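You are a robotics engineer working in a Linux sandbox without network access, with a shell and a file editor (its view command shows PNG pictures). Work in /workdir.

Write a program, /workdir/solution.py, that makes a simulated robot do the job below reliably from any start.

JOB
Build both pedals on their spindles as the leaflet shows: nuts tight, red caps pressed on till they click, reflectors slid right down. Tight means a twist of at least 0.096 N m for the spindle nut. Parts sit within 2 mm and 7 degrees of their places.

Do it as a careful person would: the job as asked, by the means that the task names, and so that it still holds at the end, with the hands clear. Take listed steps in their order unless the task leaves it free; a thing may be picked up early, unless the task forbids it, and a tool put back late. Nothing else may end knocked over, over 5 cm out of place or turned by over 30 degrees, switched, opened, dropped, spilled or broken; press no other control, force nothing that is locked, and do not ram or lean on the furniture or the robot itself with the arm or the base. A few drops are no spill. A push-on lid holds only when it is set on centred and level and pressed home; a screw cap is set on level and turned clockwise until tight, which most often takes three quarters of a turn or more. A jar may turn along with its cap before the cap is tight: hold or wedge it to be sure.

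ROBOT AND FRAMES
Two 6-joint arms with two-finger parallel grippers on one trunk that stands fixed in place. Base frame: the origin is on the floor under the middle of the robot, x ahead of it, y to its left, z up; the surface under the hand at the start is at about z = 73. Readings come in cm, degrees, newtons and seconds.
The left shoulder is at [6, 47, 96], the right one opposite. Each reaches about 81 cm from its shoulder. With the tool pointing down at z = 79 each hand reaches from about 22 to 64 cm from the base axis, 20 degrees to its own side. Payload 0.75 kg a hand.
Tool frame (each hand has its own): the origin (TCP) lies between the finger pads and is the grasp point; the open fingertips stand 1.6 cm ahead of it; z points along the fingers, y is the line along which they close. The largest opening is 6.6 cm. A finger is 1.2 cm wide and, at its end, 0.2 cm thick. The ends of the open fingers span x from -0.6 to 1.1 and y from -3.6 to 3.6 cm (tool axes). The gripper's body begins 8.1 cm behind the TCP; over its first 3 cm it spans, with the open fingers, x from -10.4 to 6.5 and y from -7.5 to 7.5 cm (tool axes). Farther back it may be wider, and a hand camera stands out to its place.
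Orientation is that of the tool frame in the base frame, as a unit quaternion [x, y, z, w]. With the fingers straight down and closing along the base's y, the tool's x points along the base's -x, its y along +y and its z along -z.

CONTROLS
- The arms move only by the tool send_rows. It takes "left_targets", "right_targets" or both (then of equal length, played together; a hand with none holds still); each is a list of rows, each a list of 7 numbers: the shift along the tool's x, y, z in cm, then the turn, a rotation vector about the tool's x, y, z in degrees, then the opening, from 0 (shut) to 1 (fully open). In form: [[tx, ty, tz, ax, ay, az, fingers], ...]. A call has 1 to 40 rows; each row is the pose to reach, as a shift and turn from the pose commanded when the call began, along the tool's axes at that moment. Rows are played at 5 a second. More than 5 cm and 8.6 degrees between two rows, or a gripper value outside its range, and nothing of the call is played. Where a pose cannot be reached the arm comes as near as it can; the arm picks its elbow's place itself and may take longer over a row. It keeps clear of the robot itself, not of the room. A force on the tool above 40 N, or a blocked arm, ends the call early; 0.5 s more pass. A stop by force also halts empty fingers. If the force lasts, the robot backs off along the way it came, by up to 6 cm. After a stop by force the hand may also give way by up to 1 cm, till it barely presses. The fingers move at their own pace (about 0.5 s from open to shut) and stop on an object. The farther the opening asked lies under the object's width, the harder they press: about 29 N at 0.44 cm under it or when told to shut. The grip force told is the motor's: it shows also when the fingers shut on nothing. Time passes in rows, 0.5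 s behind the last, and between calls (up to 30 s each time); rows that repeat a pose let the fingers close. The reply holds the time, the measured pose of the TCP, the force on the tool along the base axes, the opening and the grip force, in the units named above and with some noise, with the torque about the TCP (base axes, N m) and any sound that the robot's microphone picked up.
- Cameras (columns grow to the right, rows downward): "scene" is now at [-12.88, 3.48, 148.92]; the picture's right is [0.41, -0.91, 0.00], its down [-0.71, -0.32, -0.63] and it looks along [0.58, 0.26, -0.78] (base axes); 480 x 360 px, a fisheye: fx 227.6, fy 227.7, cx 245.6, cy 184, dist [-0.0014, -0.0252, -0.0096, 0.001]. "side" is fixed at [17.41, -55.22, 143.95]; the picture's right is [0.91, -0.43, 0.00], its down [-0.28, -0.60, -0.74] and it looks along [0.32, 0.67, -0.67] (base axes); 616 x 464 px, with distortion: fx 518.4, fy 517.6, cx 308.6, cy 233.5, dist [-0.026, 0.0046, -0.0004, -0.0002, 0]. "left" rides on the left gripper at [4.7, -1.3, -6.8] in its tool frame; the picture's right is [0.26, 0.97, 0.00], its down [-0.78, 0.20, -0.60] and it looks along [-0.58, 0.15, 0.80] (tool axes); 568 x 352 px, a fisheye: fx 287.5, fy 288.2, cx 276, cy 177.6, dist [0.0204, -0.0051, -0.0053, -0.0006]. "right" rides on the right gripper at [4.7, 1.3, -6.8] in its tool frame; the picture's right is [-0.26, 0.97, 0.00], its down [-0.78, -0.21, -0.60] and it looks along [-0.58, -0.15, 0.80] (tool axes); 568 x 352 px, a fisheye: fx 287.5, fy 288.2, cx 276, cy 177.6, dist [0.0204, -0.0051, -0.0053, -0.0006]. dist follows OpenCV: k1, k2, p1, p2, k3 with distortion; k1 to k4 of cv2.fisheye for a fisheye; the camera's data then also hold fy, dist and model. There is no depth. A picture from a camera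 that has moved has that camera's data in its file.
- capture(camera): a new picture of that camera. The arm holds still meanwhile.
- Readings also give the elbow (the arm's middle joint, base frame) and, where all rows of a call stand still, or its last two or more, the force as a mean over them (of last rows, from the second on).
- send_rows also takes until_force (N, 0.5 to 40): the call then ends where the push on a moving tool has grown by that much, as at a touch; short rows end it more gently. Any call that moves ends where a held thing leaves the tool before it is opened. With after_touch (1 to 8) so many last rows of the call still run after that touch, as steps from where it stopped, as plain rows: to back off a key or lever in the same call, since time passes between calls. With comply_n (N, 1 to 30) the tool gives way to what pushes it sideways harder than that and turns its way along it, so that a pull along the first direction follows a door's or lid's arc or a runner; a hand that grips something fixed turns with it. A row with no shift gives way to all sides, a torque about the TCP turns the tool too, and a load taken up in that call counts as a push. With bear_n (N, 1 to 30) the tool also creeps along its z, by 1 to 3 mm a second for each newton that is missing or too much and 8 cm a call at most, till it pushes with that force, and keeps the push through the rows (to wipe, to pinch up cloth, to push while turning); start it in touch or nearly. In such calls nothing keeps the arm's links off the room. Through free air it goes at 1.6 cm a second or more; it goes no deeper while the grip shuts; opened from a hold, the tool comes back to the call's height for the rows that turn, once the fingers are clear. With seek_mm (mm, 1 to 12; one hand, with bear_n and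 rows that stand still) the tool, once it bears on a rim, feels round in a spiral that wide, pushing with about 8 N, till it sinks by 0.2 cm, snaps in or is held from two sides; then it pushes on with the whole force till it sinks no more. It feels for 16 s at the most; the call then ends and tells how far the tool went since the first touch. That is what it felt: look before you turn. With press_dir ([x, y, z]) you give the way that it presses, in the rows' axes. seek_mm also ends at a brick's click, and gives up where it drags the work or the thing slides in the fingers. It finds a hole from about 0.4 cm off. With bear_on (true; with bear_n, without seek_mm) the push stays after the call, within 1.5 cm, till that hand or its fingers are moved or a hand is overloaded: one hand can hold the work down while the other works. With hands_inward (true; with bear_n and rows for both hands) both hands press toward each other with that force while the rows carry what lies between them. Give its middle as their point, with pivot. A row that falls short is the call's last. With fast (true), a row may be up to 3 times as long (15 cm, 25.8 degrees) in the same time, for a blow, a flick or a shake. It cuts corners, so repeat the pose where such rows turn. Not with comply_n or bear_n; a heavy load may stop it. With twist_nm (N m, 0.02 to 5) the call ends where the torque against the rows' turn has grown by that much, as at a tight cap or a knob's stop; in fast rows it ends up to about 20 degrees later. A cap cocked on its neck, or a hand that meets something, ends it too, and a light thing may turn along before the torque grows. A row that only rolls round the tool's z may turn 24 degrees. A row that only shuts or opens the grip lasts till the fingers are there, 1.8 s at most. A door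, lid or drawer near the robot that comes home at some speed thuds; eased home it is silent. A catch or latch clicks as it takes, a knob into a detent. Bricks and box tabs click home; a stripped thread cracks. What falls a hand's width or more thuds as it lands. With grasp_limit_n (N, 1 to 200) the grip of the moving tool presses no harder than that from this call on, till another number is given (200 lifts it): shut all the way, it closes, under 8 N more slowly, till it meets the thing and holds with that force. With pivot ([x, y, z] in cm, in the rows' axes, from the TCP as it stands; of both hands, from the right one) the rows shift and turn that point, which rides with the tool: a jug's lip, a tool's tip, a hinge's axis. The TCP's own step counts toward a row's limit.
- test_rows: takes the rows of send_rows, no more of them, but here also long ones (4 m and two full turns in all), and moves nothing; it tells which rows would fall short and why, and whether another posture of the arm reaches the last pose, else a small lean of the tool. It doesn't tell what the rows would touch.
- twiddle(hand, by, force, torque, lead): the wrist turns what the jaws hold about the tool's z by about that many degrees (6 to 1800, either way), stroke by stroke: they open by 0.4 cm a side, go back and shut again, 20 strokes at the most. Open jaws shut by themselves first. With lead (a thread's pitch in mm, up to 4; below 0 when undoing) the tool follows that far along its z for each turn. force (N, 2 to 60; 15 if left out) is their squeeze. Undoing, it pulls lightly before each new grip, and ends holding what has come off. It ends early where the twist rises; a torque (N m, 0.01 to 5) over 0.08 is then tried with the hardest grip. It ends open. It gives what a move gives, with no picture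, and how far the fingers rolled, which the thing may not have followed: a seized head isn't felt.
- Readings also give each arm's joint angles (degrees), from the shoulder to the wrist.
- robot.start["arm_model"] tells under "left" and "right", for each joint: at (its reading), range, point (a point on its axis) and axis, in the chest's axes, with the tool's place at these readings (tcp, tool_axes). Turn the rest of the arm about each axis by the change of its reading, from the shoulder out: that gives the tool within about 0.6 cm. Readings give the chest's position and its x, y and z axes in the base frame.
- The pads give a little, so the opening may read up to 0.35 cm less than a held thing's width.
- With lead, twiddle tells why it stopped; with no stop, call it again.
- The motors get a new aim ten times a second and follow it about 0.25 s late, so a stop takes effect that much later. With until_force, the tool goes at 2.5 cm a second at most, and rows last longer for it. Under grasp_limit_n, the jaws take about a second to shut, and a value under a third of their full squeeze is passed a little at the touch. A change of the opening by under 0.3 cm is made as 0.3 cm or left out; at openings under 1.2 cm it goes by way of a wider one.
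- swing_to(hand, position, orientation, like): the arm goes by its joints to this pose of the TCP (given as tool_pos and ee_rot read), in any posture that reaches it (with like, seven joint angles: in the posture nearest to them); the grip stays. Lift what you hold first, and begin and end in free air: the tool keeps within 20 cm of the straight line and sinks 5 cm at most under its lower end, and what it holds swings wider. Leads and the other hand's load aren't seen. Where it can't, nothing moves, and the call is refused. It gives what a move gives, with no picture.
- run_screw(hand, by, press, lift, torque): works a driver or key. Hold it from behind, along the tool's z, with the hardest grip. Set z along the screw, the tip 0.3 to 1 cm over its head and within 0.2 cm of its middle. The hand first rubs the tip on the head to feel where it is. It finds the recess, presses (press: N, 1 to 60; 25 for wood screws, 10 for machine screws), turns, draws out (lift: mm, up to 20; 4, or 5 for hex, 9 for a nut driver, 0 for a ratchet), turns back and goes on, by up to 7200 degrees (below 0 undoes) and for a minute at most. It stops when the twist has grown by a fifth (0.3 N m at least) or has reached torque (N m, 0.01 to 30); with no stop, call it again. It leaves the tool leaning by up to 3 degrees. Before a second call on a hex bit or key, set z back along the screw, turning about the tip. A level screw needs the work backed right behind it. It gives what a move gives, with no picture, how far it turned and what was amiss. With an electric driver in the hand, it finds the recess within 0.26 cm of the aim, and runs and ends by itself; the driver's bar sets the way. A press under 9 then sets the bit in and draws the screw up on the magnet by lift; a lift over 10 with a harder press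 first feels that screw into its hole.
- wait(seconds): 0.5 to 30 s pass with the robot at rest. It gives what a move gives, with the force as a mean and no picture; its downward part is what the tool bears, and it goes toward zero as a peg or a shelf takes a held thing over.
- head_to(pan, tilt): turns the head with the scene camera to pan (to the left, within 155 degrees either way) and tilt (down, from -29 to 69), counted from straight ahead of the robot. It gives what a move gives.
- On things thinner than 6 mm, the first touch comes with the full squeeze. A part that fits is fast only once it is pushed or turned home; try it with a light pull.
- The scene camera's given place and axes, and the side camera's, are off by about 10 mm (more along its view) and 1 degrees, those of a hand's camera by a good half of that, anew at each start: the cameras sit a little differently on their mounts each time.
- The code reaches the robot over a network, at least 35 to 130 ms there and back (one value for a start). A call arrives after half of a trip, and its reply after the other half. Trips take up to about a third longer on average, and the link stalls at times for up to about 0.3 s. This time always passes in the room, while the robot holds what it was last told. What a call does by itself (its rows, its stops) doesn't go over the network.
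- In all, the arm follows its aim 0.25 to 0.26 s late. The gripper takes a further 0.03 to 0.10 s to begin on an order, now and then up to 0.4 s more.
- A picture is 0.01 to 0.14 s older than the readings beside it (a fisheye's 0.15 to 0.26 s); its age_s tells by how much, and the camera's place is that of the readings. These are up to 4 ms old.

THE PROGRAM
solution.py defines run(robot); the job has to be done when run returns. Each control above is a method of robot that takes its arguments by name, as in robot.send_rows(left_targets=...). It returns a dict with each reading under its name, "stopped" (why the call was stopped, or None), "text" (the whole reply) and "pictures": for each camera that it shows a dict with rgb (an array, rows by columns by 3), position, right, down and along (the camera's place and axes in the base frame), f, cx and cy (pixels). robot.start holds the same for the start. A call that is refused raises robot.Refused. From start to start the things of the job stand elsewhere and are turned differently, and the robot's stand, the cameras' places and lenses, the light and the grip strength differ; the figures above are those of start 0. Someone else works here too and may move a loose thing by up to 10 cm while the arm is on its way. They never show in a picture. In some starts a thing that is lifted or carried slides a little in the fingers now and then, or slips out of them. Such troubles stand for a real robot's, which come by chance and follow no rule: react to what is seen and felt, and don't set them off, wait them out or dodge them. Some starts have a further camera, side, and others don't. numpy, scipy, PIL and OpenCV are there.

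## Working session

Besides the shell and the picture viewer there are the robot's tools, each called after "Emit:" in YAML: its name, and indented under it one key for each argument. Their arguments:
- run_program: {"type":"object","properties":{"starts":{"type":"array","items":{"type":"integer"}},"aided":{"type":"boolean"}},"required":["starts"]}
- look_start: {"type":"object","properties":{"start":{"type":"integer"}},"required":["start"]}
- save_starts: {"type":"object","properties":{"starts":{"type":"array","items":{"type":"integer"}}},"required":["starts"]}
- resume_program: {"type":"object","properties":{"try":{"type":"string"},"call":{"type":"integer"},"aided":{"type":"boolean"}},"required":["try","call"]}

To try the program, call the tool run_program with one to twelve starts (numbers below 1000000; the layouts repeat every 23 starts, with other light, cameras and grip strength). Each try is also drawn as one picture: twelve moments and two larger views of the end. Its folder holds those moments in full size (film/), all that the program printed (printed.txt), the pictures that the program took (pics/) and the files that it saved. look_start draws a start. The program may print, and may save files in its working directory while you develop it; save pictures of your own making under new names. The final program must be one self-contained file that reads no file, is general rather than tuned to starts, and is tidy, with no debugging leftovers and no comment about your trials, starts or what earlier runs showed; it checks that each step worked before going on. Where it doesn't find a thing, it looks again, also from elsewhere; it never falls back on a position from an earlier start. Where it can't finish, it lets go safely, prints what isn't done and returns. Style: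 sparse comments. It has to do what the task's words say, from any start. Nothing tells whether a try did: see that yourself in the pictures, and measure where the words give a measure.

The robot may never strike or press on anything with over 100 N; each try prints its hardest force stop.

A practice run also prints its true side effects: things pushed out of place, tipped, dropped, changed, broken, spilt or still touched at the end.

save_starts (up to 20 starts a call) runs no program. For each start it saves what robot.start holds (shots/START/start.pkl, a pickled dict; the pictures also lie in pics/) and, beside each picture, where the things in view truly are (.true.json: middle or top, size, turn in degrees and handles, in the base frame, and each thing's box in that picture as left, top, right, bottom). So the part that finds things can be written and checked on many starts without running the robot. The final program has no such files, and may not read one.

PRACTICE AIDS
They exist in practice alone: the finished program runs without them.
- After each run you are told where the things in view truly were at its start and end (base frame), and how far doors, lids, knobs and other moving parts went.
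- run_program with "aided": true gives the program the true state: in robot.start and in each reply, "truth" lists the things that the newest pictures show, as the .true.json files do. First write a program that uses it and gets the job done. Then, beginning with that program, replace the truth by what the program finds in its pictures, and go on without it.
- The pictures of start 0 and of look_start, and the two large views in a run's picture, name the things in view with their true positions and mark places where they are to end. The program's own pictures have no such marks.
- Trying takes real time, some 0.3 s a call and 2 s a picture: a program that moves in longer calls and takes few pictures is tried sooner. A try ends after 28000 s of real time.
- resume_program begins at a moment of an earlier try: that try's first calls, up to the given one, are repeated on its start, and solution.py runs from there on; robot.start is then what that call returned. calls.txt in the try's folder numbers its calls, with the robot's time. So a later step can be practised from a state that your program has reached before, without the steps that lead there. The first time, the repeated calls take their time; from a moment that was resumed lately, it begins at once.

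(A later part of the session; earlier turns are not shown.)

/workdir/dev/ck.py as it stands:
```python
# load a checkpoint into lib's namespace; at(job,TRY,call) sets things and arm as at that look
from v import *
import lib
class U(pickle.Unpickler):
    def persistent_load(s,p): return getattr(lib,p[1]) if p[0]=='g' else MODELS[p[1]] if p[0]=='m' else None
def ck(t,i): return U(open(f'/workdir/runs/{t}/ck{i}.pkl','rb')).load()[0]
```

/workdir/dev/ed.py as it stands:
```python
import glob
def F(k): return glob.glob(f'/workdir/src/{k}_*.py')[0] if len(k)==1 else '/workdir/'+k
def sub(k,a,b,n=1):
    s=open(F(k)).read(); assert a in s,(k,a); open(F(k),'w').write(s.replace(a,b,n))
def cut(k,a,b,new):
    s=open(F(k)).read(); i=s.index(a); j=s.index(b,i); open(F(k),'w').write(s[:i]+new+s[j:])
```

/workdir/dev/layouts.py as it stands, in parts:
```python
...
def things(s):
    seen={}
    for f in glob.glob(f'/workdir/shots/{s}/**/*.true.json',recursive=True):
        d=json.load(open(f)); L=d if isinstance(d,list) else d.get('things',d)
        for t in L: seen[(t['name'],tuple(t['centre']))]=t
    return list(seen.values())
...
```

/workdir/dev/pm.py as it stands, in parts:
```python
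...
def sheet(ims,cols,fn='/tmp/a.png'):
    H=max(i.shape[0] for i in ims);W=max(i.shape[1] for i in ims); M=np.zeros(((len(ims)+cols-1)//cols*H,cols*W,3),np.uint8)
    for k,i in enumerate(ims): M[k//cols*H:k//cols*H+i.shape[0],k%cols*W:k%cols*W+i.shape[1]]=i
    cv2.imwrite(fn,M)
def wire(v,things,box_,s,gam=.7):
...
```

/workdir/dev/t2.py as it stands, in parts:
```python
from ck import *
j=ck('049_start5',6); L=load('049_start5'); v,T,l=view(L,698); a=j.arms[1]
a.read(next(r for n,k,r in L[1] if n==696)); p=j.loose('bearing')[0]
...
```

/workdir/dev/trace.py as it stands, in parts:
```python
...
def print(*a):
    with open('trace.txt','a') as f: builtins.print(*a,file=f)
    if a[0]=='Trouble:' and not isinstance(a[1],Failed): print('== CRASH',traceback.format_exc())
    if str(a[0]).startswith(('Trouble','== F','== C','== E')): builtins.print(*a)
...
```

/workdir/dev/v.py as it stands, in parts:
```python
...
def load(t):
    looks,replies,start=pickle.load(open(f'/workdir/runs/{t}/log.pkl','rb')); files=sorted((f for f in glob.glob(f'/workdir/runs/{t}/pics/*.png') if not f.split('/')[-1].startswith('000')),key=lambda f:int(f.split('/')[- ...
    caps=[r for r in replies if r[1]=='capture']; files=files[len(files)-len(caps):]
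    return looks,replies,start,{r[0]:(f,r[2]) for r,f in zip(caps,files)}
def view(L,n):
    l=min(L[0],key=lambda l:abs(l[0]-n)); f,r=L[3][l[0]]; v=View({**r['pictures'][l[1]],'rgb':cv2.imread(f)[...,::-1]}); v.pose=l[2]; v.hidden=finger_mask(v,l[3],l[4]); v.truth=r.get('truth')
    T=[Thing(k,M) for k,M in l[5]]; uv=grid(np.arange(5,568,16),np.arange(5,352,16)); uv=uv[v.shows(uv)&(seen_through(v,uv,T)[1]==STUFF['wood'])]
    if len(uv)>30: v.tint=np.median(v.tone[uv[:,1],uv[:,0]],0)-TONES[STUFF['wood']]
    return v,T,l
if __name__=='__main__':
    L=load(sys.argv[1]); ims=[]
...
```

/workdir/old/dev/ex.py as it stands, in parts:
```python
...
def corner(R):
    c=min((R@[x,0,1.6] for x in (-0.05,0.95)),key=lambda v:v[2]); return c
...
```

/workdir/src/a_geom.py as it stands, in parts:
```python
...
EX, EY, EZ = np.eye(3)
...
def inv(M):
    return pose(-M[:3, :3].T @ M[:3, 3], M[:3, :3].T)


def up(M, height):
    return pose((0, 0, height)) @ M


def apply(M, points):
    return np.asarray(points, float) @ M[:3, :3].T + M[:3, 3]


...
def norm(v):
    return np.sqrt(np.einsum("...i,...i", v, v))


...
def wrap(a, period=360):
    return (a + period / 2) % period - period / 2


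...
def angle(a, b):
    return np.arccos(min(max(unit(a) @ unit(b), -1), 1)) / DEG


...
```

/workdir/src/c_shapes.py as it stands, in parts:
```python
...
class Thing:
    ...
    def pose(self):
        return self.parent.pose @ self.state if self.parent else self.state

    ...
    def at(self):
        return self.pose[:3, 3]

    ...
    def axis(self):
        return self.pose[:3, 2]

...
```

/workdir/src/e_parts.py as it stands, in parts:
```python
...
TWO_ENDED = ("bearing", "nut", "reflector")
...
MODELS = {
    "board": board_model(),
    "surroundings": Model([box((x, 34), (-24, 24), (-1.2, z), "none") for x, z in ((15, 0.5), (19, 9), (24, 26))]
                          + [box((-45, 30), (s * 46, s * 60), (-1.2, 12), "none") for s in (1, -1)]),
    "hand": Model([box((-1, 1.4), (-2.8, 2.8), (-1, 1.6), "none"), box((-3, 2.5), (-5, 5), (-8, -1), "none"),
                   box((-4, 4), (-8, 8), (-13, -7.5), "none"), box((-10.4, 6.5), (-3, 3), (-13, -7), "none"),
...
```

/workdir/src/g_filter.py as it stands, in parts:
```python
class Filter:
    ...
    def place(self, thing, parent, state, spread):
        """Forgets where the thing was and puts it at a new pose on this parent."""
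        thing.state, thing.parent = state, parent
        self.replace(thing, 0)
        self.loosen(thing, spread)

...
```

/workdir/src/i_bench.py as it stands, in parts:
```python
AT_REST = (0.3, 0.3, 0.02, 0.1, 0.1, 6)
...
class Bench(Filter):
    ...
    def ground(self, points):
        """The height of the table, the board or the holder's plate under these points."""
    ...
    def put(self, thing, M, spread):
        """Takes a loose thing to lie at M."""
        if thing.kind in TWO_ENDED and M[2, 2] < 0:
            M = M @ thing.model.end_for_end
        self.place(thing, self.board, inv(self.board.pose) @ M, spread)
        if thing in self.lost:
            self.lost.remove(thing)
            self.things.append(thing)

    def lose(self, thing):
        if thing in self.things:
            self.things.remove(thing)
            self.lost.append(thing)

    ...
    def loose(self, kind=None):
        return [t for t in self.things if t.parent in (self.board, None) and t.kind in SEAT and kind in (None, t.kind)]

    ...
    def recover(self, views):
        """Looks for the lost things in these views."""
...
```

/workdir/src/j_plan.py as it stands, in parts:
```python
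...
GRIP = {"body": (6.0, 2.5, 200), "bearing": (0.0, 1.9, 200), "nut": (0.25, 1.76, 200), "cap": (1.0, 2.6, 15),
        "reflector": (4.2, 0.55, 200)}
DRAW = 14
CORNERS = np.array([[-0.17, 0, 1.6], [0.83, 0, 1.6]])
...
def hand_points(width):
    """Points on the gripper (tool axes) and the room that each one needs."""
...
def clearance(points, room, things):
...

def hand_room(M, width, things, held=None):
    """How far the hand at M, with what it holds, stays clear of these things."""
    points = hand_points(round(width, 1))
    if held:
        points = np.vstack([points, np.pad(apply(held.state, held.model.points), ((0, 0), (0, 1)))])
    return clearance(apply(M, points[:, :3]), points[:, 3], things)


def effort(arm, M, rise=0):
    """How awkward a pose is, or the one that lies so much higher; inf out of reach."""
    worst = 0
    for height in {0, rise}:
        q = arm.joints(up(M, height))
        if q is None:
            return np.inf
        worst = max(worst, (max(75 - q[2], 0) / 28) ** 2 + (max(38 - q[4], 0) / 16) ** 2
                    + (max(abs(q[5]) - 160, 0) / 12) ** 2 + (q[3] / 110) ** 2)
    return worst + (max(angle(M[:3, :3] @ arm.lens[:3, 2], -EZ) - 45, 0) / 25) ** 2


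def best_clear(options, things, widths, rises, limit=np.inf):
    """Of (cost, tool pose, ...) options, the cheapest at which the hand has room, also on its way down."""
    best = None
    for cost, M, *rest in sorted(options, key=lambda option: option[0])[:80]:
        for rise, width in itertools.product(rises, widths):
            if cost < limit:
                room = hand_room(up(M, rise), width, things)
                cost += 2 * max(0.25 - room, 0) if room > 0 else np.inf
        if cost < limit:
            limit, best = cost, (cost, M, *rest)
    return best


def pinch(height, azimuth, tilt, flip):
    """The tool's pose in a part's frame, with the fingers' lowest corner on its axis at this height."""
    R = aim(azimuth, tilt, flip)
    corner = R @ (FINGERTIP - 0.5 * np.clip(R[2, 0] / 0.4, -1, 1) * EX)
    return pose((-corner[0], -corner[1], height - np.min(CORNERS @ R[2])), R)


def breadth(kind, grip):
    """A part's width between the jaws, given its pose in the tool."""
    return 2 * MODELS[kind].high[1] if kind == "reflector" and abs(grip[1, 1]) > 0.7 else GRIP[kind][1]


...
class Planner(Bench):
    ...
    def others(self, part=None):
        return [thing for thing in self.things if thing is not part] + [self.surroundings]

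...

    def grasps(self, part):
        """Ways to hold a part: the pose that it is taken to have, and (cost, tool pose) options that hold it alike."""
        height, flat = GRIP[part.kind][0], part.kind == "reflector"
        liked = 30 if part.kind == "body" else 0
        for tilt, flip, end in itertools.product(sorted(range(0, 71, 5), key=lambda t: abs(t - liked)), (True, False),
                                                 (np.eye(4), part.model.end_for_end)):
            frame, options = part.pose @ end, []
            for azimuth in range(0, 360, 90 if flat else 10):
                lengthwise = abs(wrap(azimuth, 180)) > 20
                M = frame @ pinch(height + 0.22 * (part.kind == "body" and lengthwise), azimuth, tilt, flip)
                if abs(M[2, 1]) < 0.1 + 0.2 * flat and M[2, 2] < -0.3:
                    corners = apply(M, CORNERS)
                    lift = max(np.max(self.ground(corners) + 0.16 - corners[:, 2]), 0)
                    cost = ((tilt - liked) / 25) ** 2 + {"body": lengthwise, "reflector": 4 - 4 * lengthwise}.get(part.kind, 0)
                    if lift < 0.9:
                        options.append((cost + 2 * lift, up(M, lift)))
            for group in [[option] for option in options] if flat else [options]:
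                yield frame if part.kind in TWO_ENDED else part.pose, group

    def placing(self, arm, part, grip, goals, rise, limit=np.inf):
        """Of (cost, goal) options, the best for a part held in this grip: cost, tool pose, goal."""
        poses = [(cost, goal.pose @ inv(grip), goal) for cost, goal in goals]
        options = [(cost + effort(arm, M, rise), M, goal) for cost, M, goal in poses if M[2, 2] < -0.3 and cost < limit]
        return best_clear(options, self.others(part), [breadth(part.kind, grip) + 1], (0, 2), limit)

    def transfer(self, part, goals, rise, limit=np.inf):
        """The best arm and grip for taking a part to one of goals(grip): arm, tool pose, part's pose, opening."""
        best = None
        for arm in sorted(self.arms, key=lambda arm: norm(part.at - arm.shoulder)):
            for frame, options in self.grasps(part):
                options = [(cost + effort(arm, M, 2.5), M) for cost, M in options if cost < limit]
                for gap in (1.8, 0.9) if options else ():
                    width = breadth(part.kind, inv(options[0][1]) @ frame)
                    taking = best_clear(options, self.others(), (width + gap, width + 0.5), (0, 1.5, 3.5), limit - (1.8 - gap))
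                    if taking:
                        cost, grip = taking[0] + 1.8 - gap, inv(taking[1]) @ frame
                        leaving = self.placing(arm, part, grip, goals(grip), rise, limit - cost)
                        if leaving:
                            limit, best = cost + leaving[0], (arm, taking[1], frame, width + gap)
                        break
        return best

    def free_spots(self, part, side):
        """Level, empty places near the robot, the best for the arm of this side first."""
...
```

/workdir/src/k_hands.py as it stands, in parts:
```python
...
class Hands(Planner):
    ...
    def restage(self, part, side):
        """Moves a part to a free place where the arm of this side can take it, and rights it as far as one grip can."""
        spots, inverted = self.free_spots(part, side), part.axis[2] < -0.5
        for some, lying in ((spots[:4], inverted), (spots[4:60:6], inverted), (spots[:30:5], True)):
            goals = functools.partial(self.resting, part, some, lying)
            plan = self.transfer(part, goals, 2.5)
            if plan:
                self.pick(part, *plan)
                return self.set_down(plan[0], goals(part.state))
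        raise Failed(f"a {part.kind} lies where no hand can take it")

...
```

```bash
cd /workdir/dev; cat lib.py; cat pm.py | head -40; for s in 29 33 39 44 24; do grep -a -B2 -m1 "lies where no hand" ../runs/051_start$s/trace.txt | head -2 | cut -c1-420; done; grep -a -B6 -A8 "left the tool" ../runs/051_start45/trace.txt | cut -c1-200 | head -24; OMP_NUM_THREADS=1 python - <<'E'
from v import *
ims=[]
for s in (29,33,39,44,24):
    L=load(f'051_start{s}'); v,T,l=view(L,L[0][-1][0]); im=wire(v,T,(0,0,568,352),1); cv2.putText(im,str(s),(3,14),0,.5,(255,255,255)); ims.append(im)
sheet(ims,2)
E
```

```text
import glob,pickle,sys,time
for _f in sorted(glob.glob('/workdir/src/*.py')): exec(compile(open(_f).read(),_f,'exec'))
np.set_printoptions(precision=3,suppress=True,linewidth=200)
def rpose(r,h): return pose(r[h+'_tool_pos'],Rotation.from_quat(r[h+'_ee_rot']).as_matrix())
from lib import *
KIND={'pedal body':'body','pedal bearing':'bearing','spindle nut':'nut','dust cap':'cap','amber reflector':'reflector'}
HT={'body':7,'bearing':.6,'nut':.9,'cap':2.2,'reflector':5.6}
S41=(0,2,4,5,7,9,12,14,17,18,20,22)
def load41(s): return pickle.load(open(f'/workdir/runs/041_start{s}/log.pkl','rb'))
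class Stub:
    def __init__(s,start): s.start=start
def tpose(t):
    k=KIND[t['name']]; R=rz(t['yaw']) if t['tilt']<3 else rx(180) if t['tilt']>170 else ry(-t['tilt'])
    M=pose(np.array(t['centre'])-R[:,2]*HT[k]/2,R)
    if t['tilt']<3: M[2,3]=t['foot_top_z'][0]
    return M
def draw(v,ms,s=1):
    im=v.rgb[...,::-1].astype(np.uint8).copy(); im[cv2.morphologyEx(v.hidden.astype(np.uint8),cv2.MORPH_GRADIENT,np.ones((2,2)))>0]=(255,0,255)
    im=cv2.resize(im,None,fx=s,fy=s,interpolation=cv2.INTER_CUBIC)
    for m in ms:
        uv=v.project(apply(m.thing.pose,m.points)); e=np.full(len(uv),9.); e[m.found]=np.abs(m.misses)
        for p,a in zip(uv,e): cv2.circle(im,(int((p[0]+.5)*s),int((p[1]+.5)*s)),1,(0,255,0) if a<1.2 else (255,0,0) if a>8 else (0,0,255),-1)
    return im
def sheet(ims,cols,fn='/tmp/a.png'):
    H=max(i.shape[0] for i in ims);W=max(i.shape[1] for i in ims); M=np.zeros(((len(ims)+cols-1)//cols*H,cols*W,3),np.uint8)
    for k,i in enumerate(ims): M[k//cols*H:k//cols*H+i.shape[0],k%cols*W:k%cols*W+i.shape[1]]=i
    cv2.imwrite(fn,M)
def wire(v,things,box_,s,gam=.7):
    x0,y0,x1,y1=box_; im=(255*(v.rgb[y0:y1,x0:x1,::-1]/255.)**gam).astype(np.uint8); im=cv2.resize(im,None,fx=s,fy=s,interpolation=cv2.INTER_CUBIC)
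    for t in things:
        eye=v.pose[:3,3]; P=apply(t.pose,t.model.edge_points(apply(inv(t.pose),eye))[0])
        if not len(P): continue
        d,_,_=cast(things,eye,unit(P-eye))
        for p in (v.project(P[d>norm(P-eye)-.1])+.5-[x0,y0])*s:
            if 0<=p[0]<im.shape[1] and 0<=p[1]<im.shape[0]: cv2.circle(im,(int(p[0]),int(p[1])),1,(255,255,0),-1)
    return im
def around(v,P,r):
    u=v.project(np.array(P,float)).astype(int); u=np.clip(u,r,v.size-r); return (u[0]-r,u[1]-r,u[0]+r,u[1]+r)
1146   look l b0.83 h0.60 - ref[-0.03  2.31  3.27] t[ 0. -0.] y89 [err[-0. -0. -0.] T0 z3.3 Y-94]
1146   recover []
921   look r b0.95 h0.37 - cap[ 6.14 -7.97  2.23] t180 y0 [err[0.1 0.  0. ] T180 z0.0 Y26] LOW:holder0.37
921   recover ['cap[ 6.06 -7.89  2.29] t180 y-0 [err[0.1 0.1 0.1] T180 z0.0 Y26]']
345   look r b0.91 h0.60 - bod[  9.23 -12.09   1.55] t83 y-97 [err[ 0.1 -0.   0.1] T84 z-0.2 Y82] LOW:bearing0.00
345   recover ['cap[  1.17 -20.12  -0.02] t[-0.  0.] y0 [err[ 0. -0. -0.] T0 z0.0 Y-90]', 'cap[-4.23 23.55  0.  ] t[ 0. -0.] y0 [err[-0.  0.  0.] T0 z0.0 Y140]', 'nut[-9.79 20.58 -1.2 ] t[-0.  0.] y0 [err[-0.  0.  0.] T0 z-1.2 Y58]', 'nut[ -7.67 -21.29  -1.21] t[-0.  0.] y150 [err[ 0.1 -0.1  0. ] T0 z-1.2 Y49]', 'bod[  9.25 -12.08   1.53] t83 y-97 [err[ 0.1 -0.   0. ] T84 z-0.2 Y82]']
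465   look l b0.89 h1.00 - bea[ 5.47  9.96 13.38] t[-0.  0.] y88 [err[-0.  -0.1 13.4] T0 z0.0 Y-96]
465   recover ['cap[  0.7  -28.08  -0.  ] t[-0.  0.] y4 [err[-0.1 -0.1 -0. ] T0 z0.0 Y-30]', 'nut[-3.03 28.21 -0.02] t[-0.  0.] y-156 [err[0.  0.1 0. ] T0 z0.0 Y-141]', 'nut[  4.13 -20.16   0.04] t[ 0. -0.] y4 [err[0.  0.  0.1] T0 z0.0 Y-69]', 'cap[-9.3  21.41 -1.2 ] t[ 0. -0.] y64 [err[ 0.  0. -0.] T0 z-1.2 Y-44]']
225   look l b0.97 h0.56 - bod[8.78 5.52 1.54] t90 y-131 [err[-0.  -0.2 -0.7] T79 z-0.2 Y-133]
225   recover ['bod[ 23.35 -24.7    0.03] t[-0. -0.] y73 [err[0.1 0.1 0. ] T0 z0.0 Y-108]', 'cap[ -2.44 -25.78  -0.  ] t[-0. -0.] y-1 [err[ 0.1 -0.1 -0. ] T0 z0.0 Y-118]', 'cap[-5.59 15.05 -1.21] t[0. 0.] y-1 [err[-0.2 -0.  -0. ] T0 z-1.2 Y-82]', 'nut[  1.43 -21.07   0.03] t[ 0. -0.] y-1 [err[ 0.1 -0.   0.1] T0 z0.0 Y-90]', 'nut[-7.22 24.4  -1.2 ] t[0. 0.] y-151 [err[-0.2 -0.   0. ] T0 z-1.2 Y-44]', 'bod[8.53 5.56 1.
677   stroke (False, np.float64(168.0), 0.07, 1.65)
681   stroke (False, np.float64(167.0), 0.02, 1.68)
686   stroke (False, np.float64(168.0), 0.06, 1.65)
691   look r b0.74 h0.69 0.73 nut[ 0.02 -6.19 10.14] t[-0.  0.] y-50 [err[0.  0.  0.2] T0 z9.9 Y-141]
693   stroke (False, np.float64(168.0), 0.04, 1.68)
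697    # send_rows ['stopped in row 16 (right hand): the torque grew by the amount asked; the commanded pose is now the measured on']
704    # send_rows ['stopped in row 3 (right hand): the held thing left the tool; the commanded pose is now the measured one']
Trouble: stopped in row 3 (right hand): the held thing left the tool; the commanded pose is now the measured one
708 approach nut[ 0.02 -6.19 10.05] t[-0.  0.] y-50
713   look r b0.79 h0.94 0.75 nut[ 0.03 -6.18 10.16] t[-0.  0.] y-50 [err[-0.1 -0.1  0.4] T0 z9.8 Y106]
716   look r b0.90 h1.00 0.91 nut[ 0.02 -6.19  9.69] t[-1.  0.] y-50 [err[-0.1 -0.1 -0.1] T0 z9.8 Y106]
722    # send_rows ['stopped in row 3 (right hand): the torque grew by the amount asked; the commanded pose is now the measured one']
738    # send_rows ['stopped in row 5 (right hand): the torque grew by the amount asked; the commanded pose is now the measured one']
745   stroke (True, np.float64(-68.0), 0.24, 1.68)
749   look r b0.90 h0.93 0.83 nut[ 0.01 -6.19  9.68] t[-1.  0.] y-50 [err[ 0.   0.  -0.1] T0 z9.8 Y106]
== 9 the left cap call 750 cpu 26
```

View /tmp/a.png

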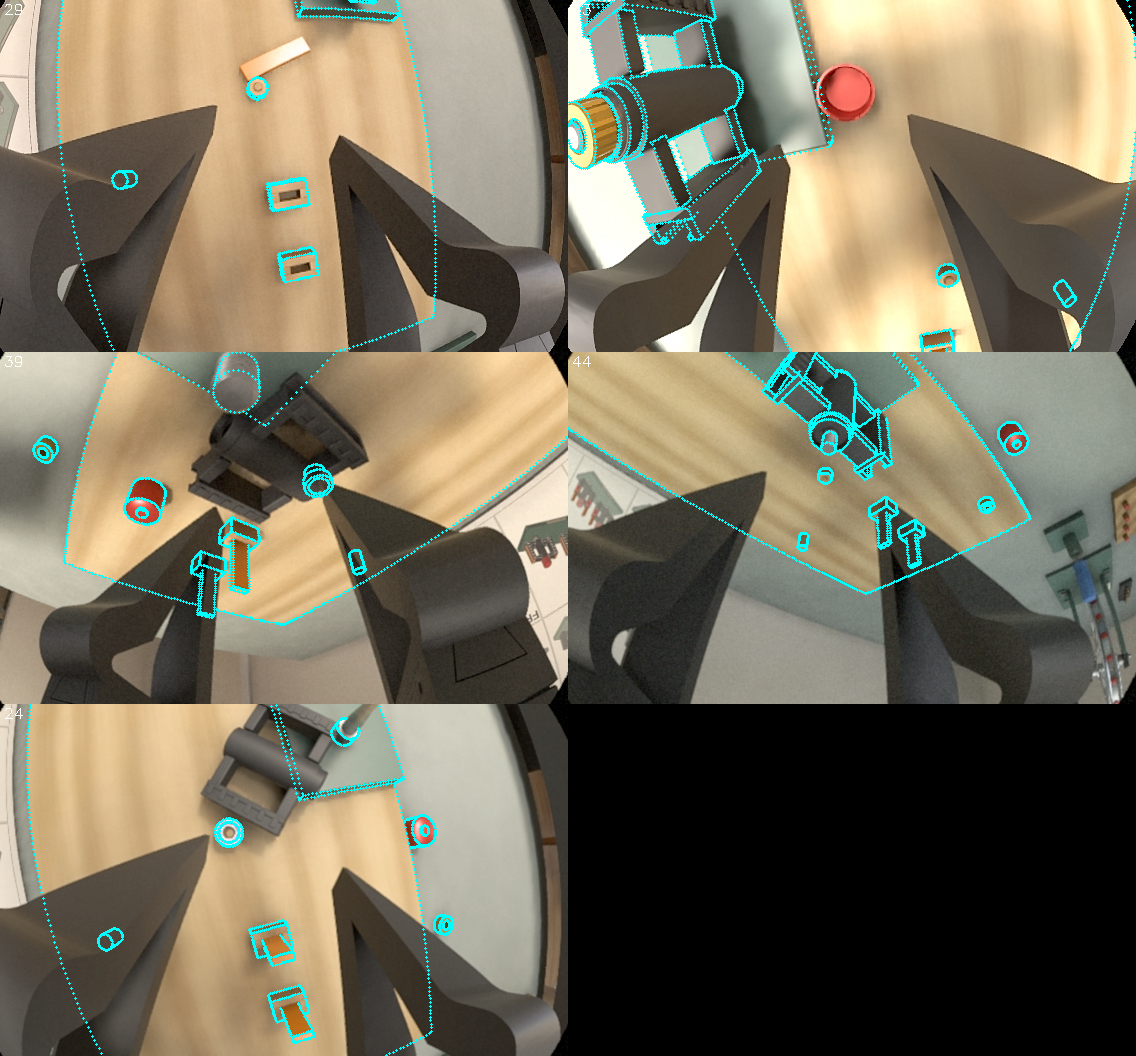

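```bash
cd /workdir/dev; cat > gr.py <<'E'
# scenes with a dropped part, rebuilt from a run's last looks -> /tmp/scene_TRY.pkl ; scene(TRY) loads one
from ck import *
import os,re
class P(pickle.Pickler):
    def persistent_id(s,o):
        if isinstance(o,type) and getattr(lib,o.__name__,None) is o: return ('g',o.__name__)
        if isinstance(o,Model): return ('m',next(k for k,m in MODELS.items() if m is o))
def scene(t,kind):
    f=f'/workdir/dev/scenes/{t}.pkl'
    if os.path.exists(f): return U(open(f,'rb')).load()
    i=max(int(re.findall(r'ck(\d+)',x)[0]) for x in glob.glob(f'/workdir/runs/{t}/ck*.pkl')); j=ck(t,i); L=load(t); last=L[0][-1]
    left=list(j.things)
    for k,M in last[5]:
        th=min((x for x in left if x.kind==k),key=lambda x:norm(x.at-M[:3,3])); left.remove(th); th.state=inv(th.parent.pose)@M if th.parent else M
    part=left[0] if left else None
    if part is None: part=min(j.loose(kind),key=lambda x:norm(x.at-j.holder.at))
    else:
        j.put(part,pose(j.holder.at),AT_REST); j.lose(part); V=[]
        for l in L[0][-3:]:
            v,T,_=view(L,l[0]); v.support={1:1}; v.on_board=inv(j.board.pose)@v.pose; v.camera=j.arms[l[1]=='right'].camera; V.append(v)
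        j.recover(V)
    os.makedirs('/workdir/dev/scenes',exist_ok=True); P(open(f,'wb')).dump((j,part)); return j,part
CASES=[('051_start29','reflector'),('051_start33','cap'),('051_start39','body'),('051_start44','bearing'),('051_start24','body'),('049_start5','cap'),('048_start9','nut')]
if __name__=='__main__':
  for t,k in CASES:
    j,p=scene(t,k); print(t,p.kind,p in j.lost,p.middle,p.axis,p.pose[:3,0])
    for arm in j.arms:
        n=reach=free=0; best=-9
        for frame,options in j.grasps(p):
            for c,M in options:
                n+=1
                if effort(arm,M,2.5)<np.inf:
                    reach+=1; w=breadth(p.kind,inv(M)@frame); r=min(hand_room(up(M,h),w+.9,j.others()) for h in (0,1.5,3.5)); best=max(best,r); free+=r>0
        print('  ',arm.name,n,reach,free,round(best,2))
E
OMP_NUM_THREADS=1 python gr.py; cat ../src/h_find.py ../src/c_shapes.py | grep -n "end_for_end\|def resting_turns" ; sed -n '/def resting_turns/,/^def /p' ../src/h_find.py
```

```text
051_start29 reflector False [ 53.644 -24.914  77.001] [-0.003  0.     1.   ] [-0.  1. -0.]
   left 120 0 0 -9
   right 120 86 79 0.46
051_start33 cap False [50.932 -8.256 75.425] [ 0.     0.002 -1.   ] [ 1.    -0.001  0.   ]
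   left 1080 42 0 -1.26
   right 1080 444 0 -0.17
051_start39 body False [ 50.416 -11.539  76.143] [-0.988  0.108  0.114] [-0.121 -0.986 -0.118]
   left 44 0 0 -9
   right 44 24 0 -0.27
051_start44 bearing False [51.131  8.633 74.488] [ 0. -0.  1.] [ 1.  0. -0.]
   left 1080 437 0 -0.23
   right 1080 27 0 -1.64
051_start24 body False [50.911  7.995 76.484] [-0.712  0.677  0.183] [-0.664 -0.735  0.135]
   left 44 5 0 -0.06
   right 44 0 0 -9
049_start5 cap False [38.66   2.553 74.302] [ 0.741  0.671 -0.013] [-0.008 -0.01  -1.   ]
   left 44 21 0 -0.02
   right 44 22 5 0.16
048_start9 nut False [45.411  8.78  76.008] [0. 0. 1.] [ 1. -0. -0.]
   left 1080 645 0 -0.3
   right 1080 116 0 -0.73
44:def resting_turns(kind, uneven):
208:        self.end_for_end = pose(2 * self.middle, rx(180))
def resting_turns(kind, uneven):
    """The ways in which a part may lie, the upright ones first."""
    if kind == "holder":
        return [rz(a) for a in range(-40, 41, 10)]
    if kind in ("body", "reflector"):
        flat = rx(90) if kind == "body" else ry(90)
        return [rz(a) for a in range(0, 180, 15)] + [rz(a) @ flat for a in range(0, 360, 15)]
    return [np.eye(3)] + [rz(a) @ ry(tilt) for tilt in ((28, 52, 90) if uneven else (90,))
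                          for a in range(0, 180 if tilt == 90 else 360, 30)]


class Window:
    """The pixels of a view around a place, for comparing a part's silhouette with its colour."""

    def __init__(self, view, kind, place, others):
        self.view, self.middle = view, view.project(place)
        half = 1.5 * MODELS[kind].radius * view.f[0] / norm(place - view.pose[:3, 3]) + 4
        line = np.arange(-int(half), half, int(half / 18) + 1)
        uv = np.round(self.middle) + grid(line, line)
        uv = uv[view.shows(uv, 0)].astype(int)
        self.depth, stuff, which = seen_through(view, uv, others)
        plain = (stuff != STUFF["none"]) & np.array([t.kind != kind for t in others] + [True])[which]
        self.uv, self.depth, self.stuff = uv[plain], self.depth[plain], stuff[plain]
        self.rays = view.rays(self.uv) @ view.pose[:3, :3].T
        self.mask = coloured(view, kind)[self.uv[:, 1], self.uv[:, 0]]

    def compare(self, thing):
        """Overlap, union and the level shift that would bring the silhouette onto the colour."""
        depth, stuff, _ = cast([thing], self.view.pose[:3, 3], self.rays)
        shown = (depth < np.minimum(self.depth + 0.3, 200)) & (stuff != STUFF["shine"])
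        known = ~shown | (stuff != STUFF["none"])
        shift = np.zeros(3)
        if np.any(shown & known) and self.mask.any():
            centres = np.array([self.uv[shown & known].mean(0), self.uv[self.mask].mean(0)])
            shift = np.diff(self.view.at_height(centres, thing.middle[2]), axis=0)[0]
        return np.r_[np.sum(shown & self.mask & known), np.sum((shown | self.mask) & known), shift]


def overlap(windows, thing):
```

```bash
cd /workdir/dev; cp -r ../src ../old/src_051; rm scenes/051_start29.pkl; sed -i 's/part=left\[0\] if left else None/part=(left+j.lost+[None])[0]/' gr.py; python - <<'E'
from ed import *
cut('j','def hand_room','def effort','''def hand_room(M, width, things, held=None, caution=1.0):
    """How far the hand at M, with what it holds, stays clear of these things."""
    points = hand_points(round(width, 1))
    if held:
        points = np.vstack([points, np.pad(apply(held.state, held.model.points), ((0, 0), (0, 1)))])
    return clearance(apply(M, points[:, :3]), caution * points[:, 3], things)


''')
sub('j','def best_clear(options, things, widths, rises, limit=np.inf):','def best_clear(options, things, widths, rises, limit=np.inf, caution=1.0):')
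sub('j','room = hand_room(up(M, rise), width, things)','room = hand_room(up(M, rise), width, things, caution=caution)')
cut('j','    def grasps','    def placing','''    def grasps(self, part, any_grip):
        """Ways to hold a part: the pose that it is taken to have, and (cost, tool pose) options that hold it alike."""
        flat, liked, ends = part.kind == "reflector", 30 * (part.kind == "body"), (np.eye(4), part.model.end_for_end)
        heights = [GRIP[part.kind][0]] + (SPARE_GRIPS[part.kind] if any_grip else [])
        tilts = sorted(range(0, 111, 10) if any_grip else range(0, 71, 5), key=lambda tilt: abs(tilt - liked))
        for height, tilt, flip, end in itertools.product(heights, tilts, (True, False), ends):
            frame, options = part.pose @ end, []
            for azimuth in range(0, 360, 90 if flat else 10):
                lengthwise = abs(wrap(azimuth, 180)) > 20
                M = frame @ pinch(height + 0.22 * (part.kind == "body" and lengthwise), azimuth, tilt, flip)
                if abs(M[2, 1]) < (0.3 if flat or any_grip and abs(part.axis[2]) < 0.5 else 0.1) and M[2, 2] < -0.3:
                    corners = apply(M, CORNERS)
                    lift = max(np.max(self.ground(corners) + 0.16 - corners[:, 2]), 0)
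                    cost = ((tilt - liked) / 25) ** 2 + {"body": lengthwise, "reflector": 4 - 4 * lengthwise}.get(part.kind, 0)
                    if lift < 0.9:
                        options.append((cost + 2 * lift, up(M, lift)))
            for group in [[option] for option in options] if flat else [options]:
                yield frame if part.kind in TWO_ENDED else part.pose, group

''')
sub('j','''    def transfer(self, part, goals, rise, limit=np.inf):''','''    def transfer(self, part, goals, rise, limit=np.inf, any_grip=False):''')
sub('j','self.grasps(part):','self.grasps(part, any_grip):')
sub('j','''                    taking = best_clear(options, self.others(), (width + gap, width + 0.5), (0, 1.5, 3.5), limit - (1.8 - gap))
''','''                    taking = best_clear(options, self.others(), (width + gap, width + 0.5), (0, 1.5, 3.5),
                                        limit - (1.8 - gap), 0.4 if any_grip else 1)
''')
sub('j','DRAW = 14','''# Other heights that will do to get a part out of an awkward place.
SPARE_GRIPS = {"body": [3.2, 4.2], "bearing": [0.15], "nut": [0.4], "cap": [0.55, 1.5], "reflector": [2.8, 4.9]}
DRAW = 14''')
sub('k','''        for some, lying in ((spots[:4], inverted), (spots[4:60:6], inverted), (spots[:30:5], True)):
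            goals = functools.partial(self.resting, part, some, lying)
            plan = self.transfer(part, goals, 2.5)
''','''        for some, any_grip in ((spots[:4], False), (spots[4:60:6], False), (spots[:30:5], True)):
            goals = functools.partial(self.resting, part, some, inverted or any_grip)
            plan = self.transfer(part, goals, 2.5, any_grip=any_grip)
''')
sub('dev/gr.py','j.grasps(p)','j.grasps(p,True)')
sub('dev/gr.py','w+.9,j.others())','w+.9,j.others(),None,.4)')
E
cat >> gr.py <<'E'
    t0=time.time(); spots=j.free_spots(p,np.sign(p.at[1])); pl=j.transfer(p,functools.partial(j.resting,p,spots[:30:5],True),2.5,any_grip=True)
    print('   plan',pl and (pl[0].name,round(angle(pl[1][:3,2],-EZ)),(inv(pl[2])@pl[1])[:3,2:].T,pl[3]),round(time.time()-t0,1))
E
OMP_NUM_THREADS=1 python gr.py
```

```text
051_start29 reflector False [52.901 13.554 74.015] [-0.928 -0.371  0.   ] [-0. -0. -1.]
   left 72 47 13 0.16
   right 72 0 0 -9
   plan ('left', 10, array([[ 0.985,  0.   , -0.174],
       [-1.95 ,  0.   ,  3.895]]), np.float64(3.14)) 0.4
051_start33 cap False [50.932 -8.256 75.425] [ 0.     0.002 -1.   ] [ 1.    -0.001  0.   ]
   left 1944 79 0 -0.6
   right 1944 777 46 0.45
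   plan ('right', 40, array([[-0.22 , -0.604,  0.766],
       [ 0.134,  0.369, -1.059]]), 4.4) 2.5
051_start39 body False [ 50.416 -11.539  76.143] [-0.988  0.108  0.114] [-0.121 -0.986 -0.118]
   left 456 0 0 -9
   right 456 255 77 0.45
   plan ('right', 55, array([[-0.087, -0.492, -0.866],
       [ 0.014,  0.08 ,  8.021]]), 4.3) 0.7
051_start44 bearing False [51.131  8.633 74.488] [ 0. -0.  1.] [ 1.  0. -0.]
   left 1296 510 4 0.16
   right 1296 32 0 -1.04
   plan ('left', 0, array([[-0.   ,  0.   , -1.   ],
       [-0.33 ,  0.   ,  1.772]]), 3.7) 1.0
051_start24 body False [50.911  7.995 76.484] [-0.712  0.677  0.183] [-0.664 -0.735  0.135]
   left 360 67 20 0.45
   right 360 0 0 -9
   plan ('left', 21, array([[ 0.   , -0.866, -0.5  ],
       [-0.   ,  1.301,  7.167]]), 4.3) 0.6
049_start5 cap False [38.66   2.553 74.302] [ 0.741  0.671 -0.013] [-0.008 -0.01  -1.   ]
   left 360 213 22 0.45
   right 360 159 36 0.45
   plan ('left', 40, array([[ 0.754, -0.133,  0.643],
       [-0.682,  0.12 , -0.964]]), 4.4) 1.3
048_start9 nut False [45.411  8.78  76.008] [0. 0. 1.] [ 1. -0. -0.]
   left 1296 754 0 -0.15
   right 1296 158 0 -0.41
   plan None 2.6
```

```bash
cd /workdir/dev; python - <<'E'
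from ed import *
sub('j','''    return pose((-corner[0], -corner[1], height - np.min(CORNERS @ R[2])), R)''','''    deeper = np.clip(tilt - 70, 0, 20) / 60
    return pose((-corner[0], -corner[1], height - np.min(CORNERS @ R[2])), R) @ pose(deeper * EZ)''')
sub('i','''        self.place(thing, self.board, inv(self.board.pose) @ M, spread)
        if thing in self.lost:''','''        points = apply(M, thing.model.points)
        M = up(M, max(self.ground(points).min() - points[:, 2].min(), 0) * (thing is not self.holder))
        self.place(thing, self.board, inv(self.board.pose) @ M, spread)
        if thing in self.lost:''')
E
python - <<'E'
import pickle,numpy as np
np.set_printoptions(precision=2,suppress=True,linewidth=200)
for t,a,b in (('051_start45',693,745),('047_start0',566,606)):
    looks,replies,start=pickle.load(open(f'/workdir/runs/{t}/log.pkl','rb')); h='right' if '45' in t else 'left'
    print(t)
    for n,name,r in replies:
        if a<=n<=b and 'time' in r and name!='capture': print(n,name[:5],r[h+'_tool_pos'],r[h+'_force'],r[h+'_moment'][2],r[h+'_width'],r[h+'_grip_force'],r[h+'_joint angles'][6],(r['stopped'] or '')[30:60])
E
```

```text
051_start45
693 send_ [44.89, -4.75, 86.48] [-1.6, -2.8, -0.1] 0.04 1.68 23.8 167.5 
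694 send_ [44.89, -4.74, 86.48] [6.0, 6.1, 1.3] -0.01 2.86 0.0 167.5 
695 send_ [44.88, -4.78, 86.56] [-7.4, -8.1, -2.0] -0.01 2.86 0.1 -167.3 
696 send_ [44.9, -4.78, 86.57] [7.7, 8.3, 2.8] 0.04 1.68 24.2 -167.5 
697 send_ [44.79, -5.01, 86.55] [-10.8, -11.9, 0.9] -0.09 1.68 23.2 -24.8 : the torque grew by the amoun
698 swing [44.8, -5.01, 86.55] [8.2, 8.2, 1.7] -0.05 1.68 24.3 -24.9 
699 send_ [44.8, -4.99, 86.54] [4.0, 2.8, -0.1] 0.09 1.68 24.1 -21.7 
700 send_ [44.78, -5.03, 86.54] [10.9, 10.8, 6.7] 0.13 1.68 24.2 -18.4 
701 send_ [44.75, -5.05, 86.54] [3.6, 3.1, 1.7] 0.14 1.68 23.9 -15.1 
702 send_ [44.71, -5.07, 86.53] [0.6, 1.2, 3.2] 0.05 1.65 24.1 -11.7 
703 send_ [44.62, -5.11, 86.54] [-8.7, -7.3, -0.1] 0.03 1.65 24.1 -7.9 
704 send_ [44.75, -5.5, 86.73] [-10.1, -9.3, -2.0] 0.0 0.0 19.3 -4.2  the held thing left the tool;
705 swing [44.77, -5.48, 86.77] [9.7, 8.1, 2.2] 0.01 0.0 18.8 -4.2 
706 send_ [44.76, -5.49, 86.76] [8.4, 7.1, 0.0] -0.01 0.0 18.8 -4.2 
707 send_ [44.75, -5.49, 86.75] [7.0, 7.5, 1.7] -0.01 0.0 18.6 -4.2 
708 send_ [44.74, -5.5, 86.75] [5.3, 6.0, 0.5] -0.02 1.2 0.0 -4.2 
709 send_ [44.68, -5.52, 89.31] [-0.4, -0.4, -4.2] 0.01 2.91 0.1 -4.2 
710 send_ [45.01, -4.81, 89.42] [-12.5, -13.4, -2.0] 0.01 2.91 0.0 -1.3 
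711 send_ [44.98, -4.82, 88.3] [1.8, 1.9, 3.0] 0.03 2.91 0.1 -0.8 
712 swing [45.0, -4.87, 88.24] [-4.2, -4.7, -1.4] -0.03 2.91 0.1 -0.8 
714 send_ [45.38, -4.52, 86.96] [-11.9, -12.5, -1.3] 0.01 2.91 0.0 -2.0 
715 send_ [45.4, -4.42, 87.14] [-6.6, -5.4, -1.6] -0.05 2.91 0.1 -2.0 
717 send_ [45.31, -4.69, 86.2] [9.7, 10.9, 1.1] 0.0 2.91 0.0 -2.2 
718 send_ [45.38, -4.61, 86.48] [4.8, 3.8, -3.0] -0.01 2.91 0.0 -2.2 
719 send_ [45.39, -4.52, 86.75] [-2.0, -3.8, -4.1] -0.04 2.91 0.0 -167.4 
720 send_ [45.16, -4.56, 86.35] [14.7, 14.4, 0.0] 0.05 2.91 0.1 -167.8 
721 send_ [45.21, -4.71, 86.32] [-5.5, -5.2, -0.3] -0.04 1.65 23.9 -167.7 
722 send_ [45.26, -4.67, 86.32] [7.0, 7.5, 4.0] -0.09 1.68 24.0 -162.5  the torque grew by the amount
723 swing [45.26, -4.66, 86.33] [6.4, 5.7, 2.6] 0.11 1.68 23.5 -162.9 
724 send_ [45.24, -4.66, 86.33] [-3.0, -1.9, -0.2] 0.17 1.68 24.0 -159.9 
725 send_ [45.25, -4.64, 86.33] [-2.9, -3.8, 0.6] 0.14 1.68 23.5 -157.1 
726 send_ [45.25, -4.63, 86.33] [9.3, 9.4, 5.0] 0.2 1.68 23.8 -154.0 
727 send_ [45.2, -4.65, 86.34] [-9.4, -9.0, -1.5] 0.12 1.68 24.0 -150.9 
728 send_ [45.21, -4.63, 86.34] [4.6, 4.5, 0.4] 0.17 1.68 24.3 -147.8 
729 send_ [45.21, -4.63, 86.34] [-8.8, -8.0, -1.2] 0.13 1.68 24.3 -144.5 
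730 send_ [45.21, -4.62, 86.34] [3.0, 1.0, -0.2] 0.1 1.68 24.5 -141.2 
731 send_ [45.2, -4.61, 86.35] [3.4, 3.8, 0.2] 0.16 1.68 23.9 -137.8 
732 send_ [45.23, -4.6, 86.34] [10.2, 12.0, 5.5] 0.12 1.68 23.7 -134.6 
733 send_ [45.19, -4.59, 86.35] [0.0, 0.2, -0.3] 0.15 1.65 24.2 -131.9 
734 send_ [45.17, -4.58, 86.35] [-1.0, 1.2, -0.1] 0.17 1.65 23.9 -128.9 
735 send_ [45.15, -4.57, 86.36] [-0.2, 0.4, -0.3] 0.13 1.65 23.8 -125.8 
736 send_ [45.15, -4.56, 86.36] [-1.0, 1.7, -0.3] 0.12 1.65 24.1 -122.8 
737 send_ [45.13, -4.57, 86.38] [-11.7, -11.3, -3.4] 0.06 1.68 24.1 -119.4 
738 send_ [45.05, -4.3, 86.48] [-9.4, -9.7, 0.1] -0.16 1.65 23.9 -85.6  the torque grew by the amount
739 swing [45.08, -4.29, 86.47] [4.0, 4.0, 0.6] -0.01 1.65 24.3 -85.8 
740 send_ [45.06, -4.28, 86.48] [-2.0, -1.6, -0.4] 0.15 1.65 23.8 -82.9 
741 send_ [45.07, -4.25, 86.49] [-1.6, -0.9, -0.4] 0.18 1.65 24.4 -79.9 
742 send_ [45.07, -4.24, 86.5] [0.4, 0.2, 0.0] 0.18 1.65 24.1 -77.0 
743 send_ [45.03, -4.26, 86.51] [-9.8, -10.6, -3.8] 0.11 1.68 23.7 -73.8 
744 send_ [45.07, -4.23, 86.51] [9.3, 9.6, 1.4] 0.19 1.68 24.1 -71.0 
745 send_ [45.06, -4.19, 86.51] [10.3, 10.2, 1.6] 0.24 1.68 23.9 -68.0 
047_start0
566 send_ [44.59, 6.2, 86.01] [8.2, -7.3, 0.7] 0.04 2.86 0.0 -167.7 
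567 send_ [44.6, 6.25, 85.94] [5.1, -5.2, -0.1] 0.0 2.86 0.1 167.2 
568 send_ [44.52, 6.23, 86.11] [6.4, -6.5, -2.6] 0.05 2.86 0.1 167.5 
569 send_ [44.51, 6.21, 86.12] [2.0, -1.7, 0.2] -0.03 1.66 29.0 167.4 
570 send_ [44.33, 6.33, 86.1] [-8.3, 8.4, 0.2] -0.1 1.66 28.7 43.4  the torque grew by the amount
571 swing [44.34, 6.33, 86.09] [8.3, -7.6, 2.3] 0.01 1.66 28.9 43.6 
572 send_ [44.35, 6.33, 86.09] [6.5, -7.3, 2.2] 0.15 1.66 28.6 40.2 
573 send_ [44.37, 6.34, 86.09] [6.4, -7.0, 1.6] 0.19 1.66 29.1 37.3 
574 send_ [44.37, 6.33, 86.09] [1.2, -1.6, 0.8] 0.14 1.66 29.0 34.1 
575 send_ [44.36, 6.34, 86.1] [1.7, -1.4, -1.0] 0.1 1.68 28.7 30.6 
576 send_ [44.36, 6.35, 86.09] [6.7, -6.9, 1.4] 0.1 1.66 29.5 27.3 
577 send_ [44.37, 6.35, 86.09] [7.4, -7.3, 1.5] 0.14 1.66 29.4 24.3 
578 send_ [44.38, 6.36, 86.1] [7.6, -7.2, 0.8] 0.18 1.66 28.6 21.3 
579 send_ [44.38, 6.35, 86.09] [3.1, -3.8, 0.0] 0.16 1.64 28.9 18.3 
580 send_ [44.41, 6.34, 86.09] [7.3, -7.2, 2.0] 0.14 1.64 29.3 15.1 
581 send_ [44.41, 6.35, 86.1] [6.8, -6.7, 2.2] 0.15 1.64 29.3 11.9 
582 send_ [44.4, 6.36, 86.1] [6.0, -5.6, 0.3] 0.12 1.64 29.1 8.6 
583 send_ [44.39, 6.37, 86.1] [-6.7, 7.8, -2.8] 0.11 1.66 29.3 5.1 
584 send_ [44.38, 6.39, 86.1] [-2.0, 2.7, -0.2] 0.12 1.66 28.9 1.9 
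585 send_ [44.37, 6.4, 86.11] [5.5, -6.8, 2.7] 0.18 1.66 28.9 -1.1 
586 send_ [44.82, 7.3, 86.12] [-9.4, 8.8, -1.5] -0.04 0.0 23.1 -72.5 the held thing left the tool; 
587 swing [44.85, 7.27, 86.1] [8.0, -7.6, 2.1] -0.01 0.0 22.4 -72.5 
588 send_ [44.92, 7.26, 86.06] [8.0, -8.6, 1.2] 0.0 2.9 0.0 -72.5 
589 send_ [44.66, 7.09, 86.15] [4.8, -5.7, 0.1] -0.02 2.9 0.8 167.3 
590 send_ [44.55, 6.15, 86.03] [7.7, -9.1, 1.2] 0.05 2.9 0.0 167.4 
591 send_ [44.42, 6.26, 86.01] [-2.5, 0.8, -0.7] -0.01 2.9 0.1 167.3 
592 send_ [44.59, 6.23, 86.01] [-11.6, 11.0, -1.3] 0.02 2.9 0.1 167.3 
593 send_ [44.62, 6.23, 86.0] [8.4, -9.8, 3.6] 0.02 1.68 29.0 167.3 
594 send_ [44.63, 6.22, 85.99] [-3.4, 5.0, 0.1] -0.12 1.68 29.0 164.6 the torque grew by the amount 
595 swing [44.64, 6.22, 85.98] [8.8, -8.5, 3.8] 0.04 1.66 29.0 165.0 
596 send_ [44.64, 6.22, 85.99] [3.5, -3.3, 0.8] 0.13 1.66 29.3 161.9 
597 send_ [44.63, 6.15, 86.01] [7.6, -8.7, 3.7] 0.05 1.66 28.7 158.4 
598 send_ [44.61, 6.18, 86.02] [1.9, -0.9, -0.7] 0.1 1.68 28.8 155.0 
599 send_ [44.64, 6.15, 86.02] [8.0, -9.5, 2.0] 0.1 1.66 29.2 151.5 
600 send_ [44.64, 6.16, 86.02] [8.1, -9.2, 2.6] 0.16 1.66 28.8 148.5 
601 send_ [44.64, 6.13, 86.02] [-2.1, 2.3, -0.3] 0.17 1.64 28.9 145.5 
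602 send_ [44.64, 6.15, 86.03] [1.1, -2.3, 0.0] 0.16 1.64 28.5 142.4 
603 send_ [44.64, 6.16, 86.03] [-2.3, 2.7, 0.1] 0.16 1.64 28.4 139.2 
604 send_ [44.65, 6.12, 86.03] [8.1, -9.7, 1.9] 0.11 1.64 29.4 135.6 
605 send_ [44.64, 6.15, 86.04] [-2.3, 1.0, 0.0] 0.18 1.66 29.2 132.4 
606 send_ [44.64, 6.15, 86.04] [-2.0, 1.6, 0.3] 0.22 1.66 28.8 129.5 
```

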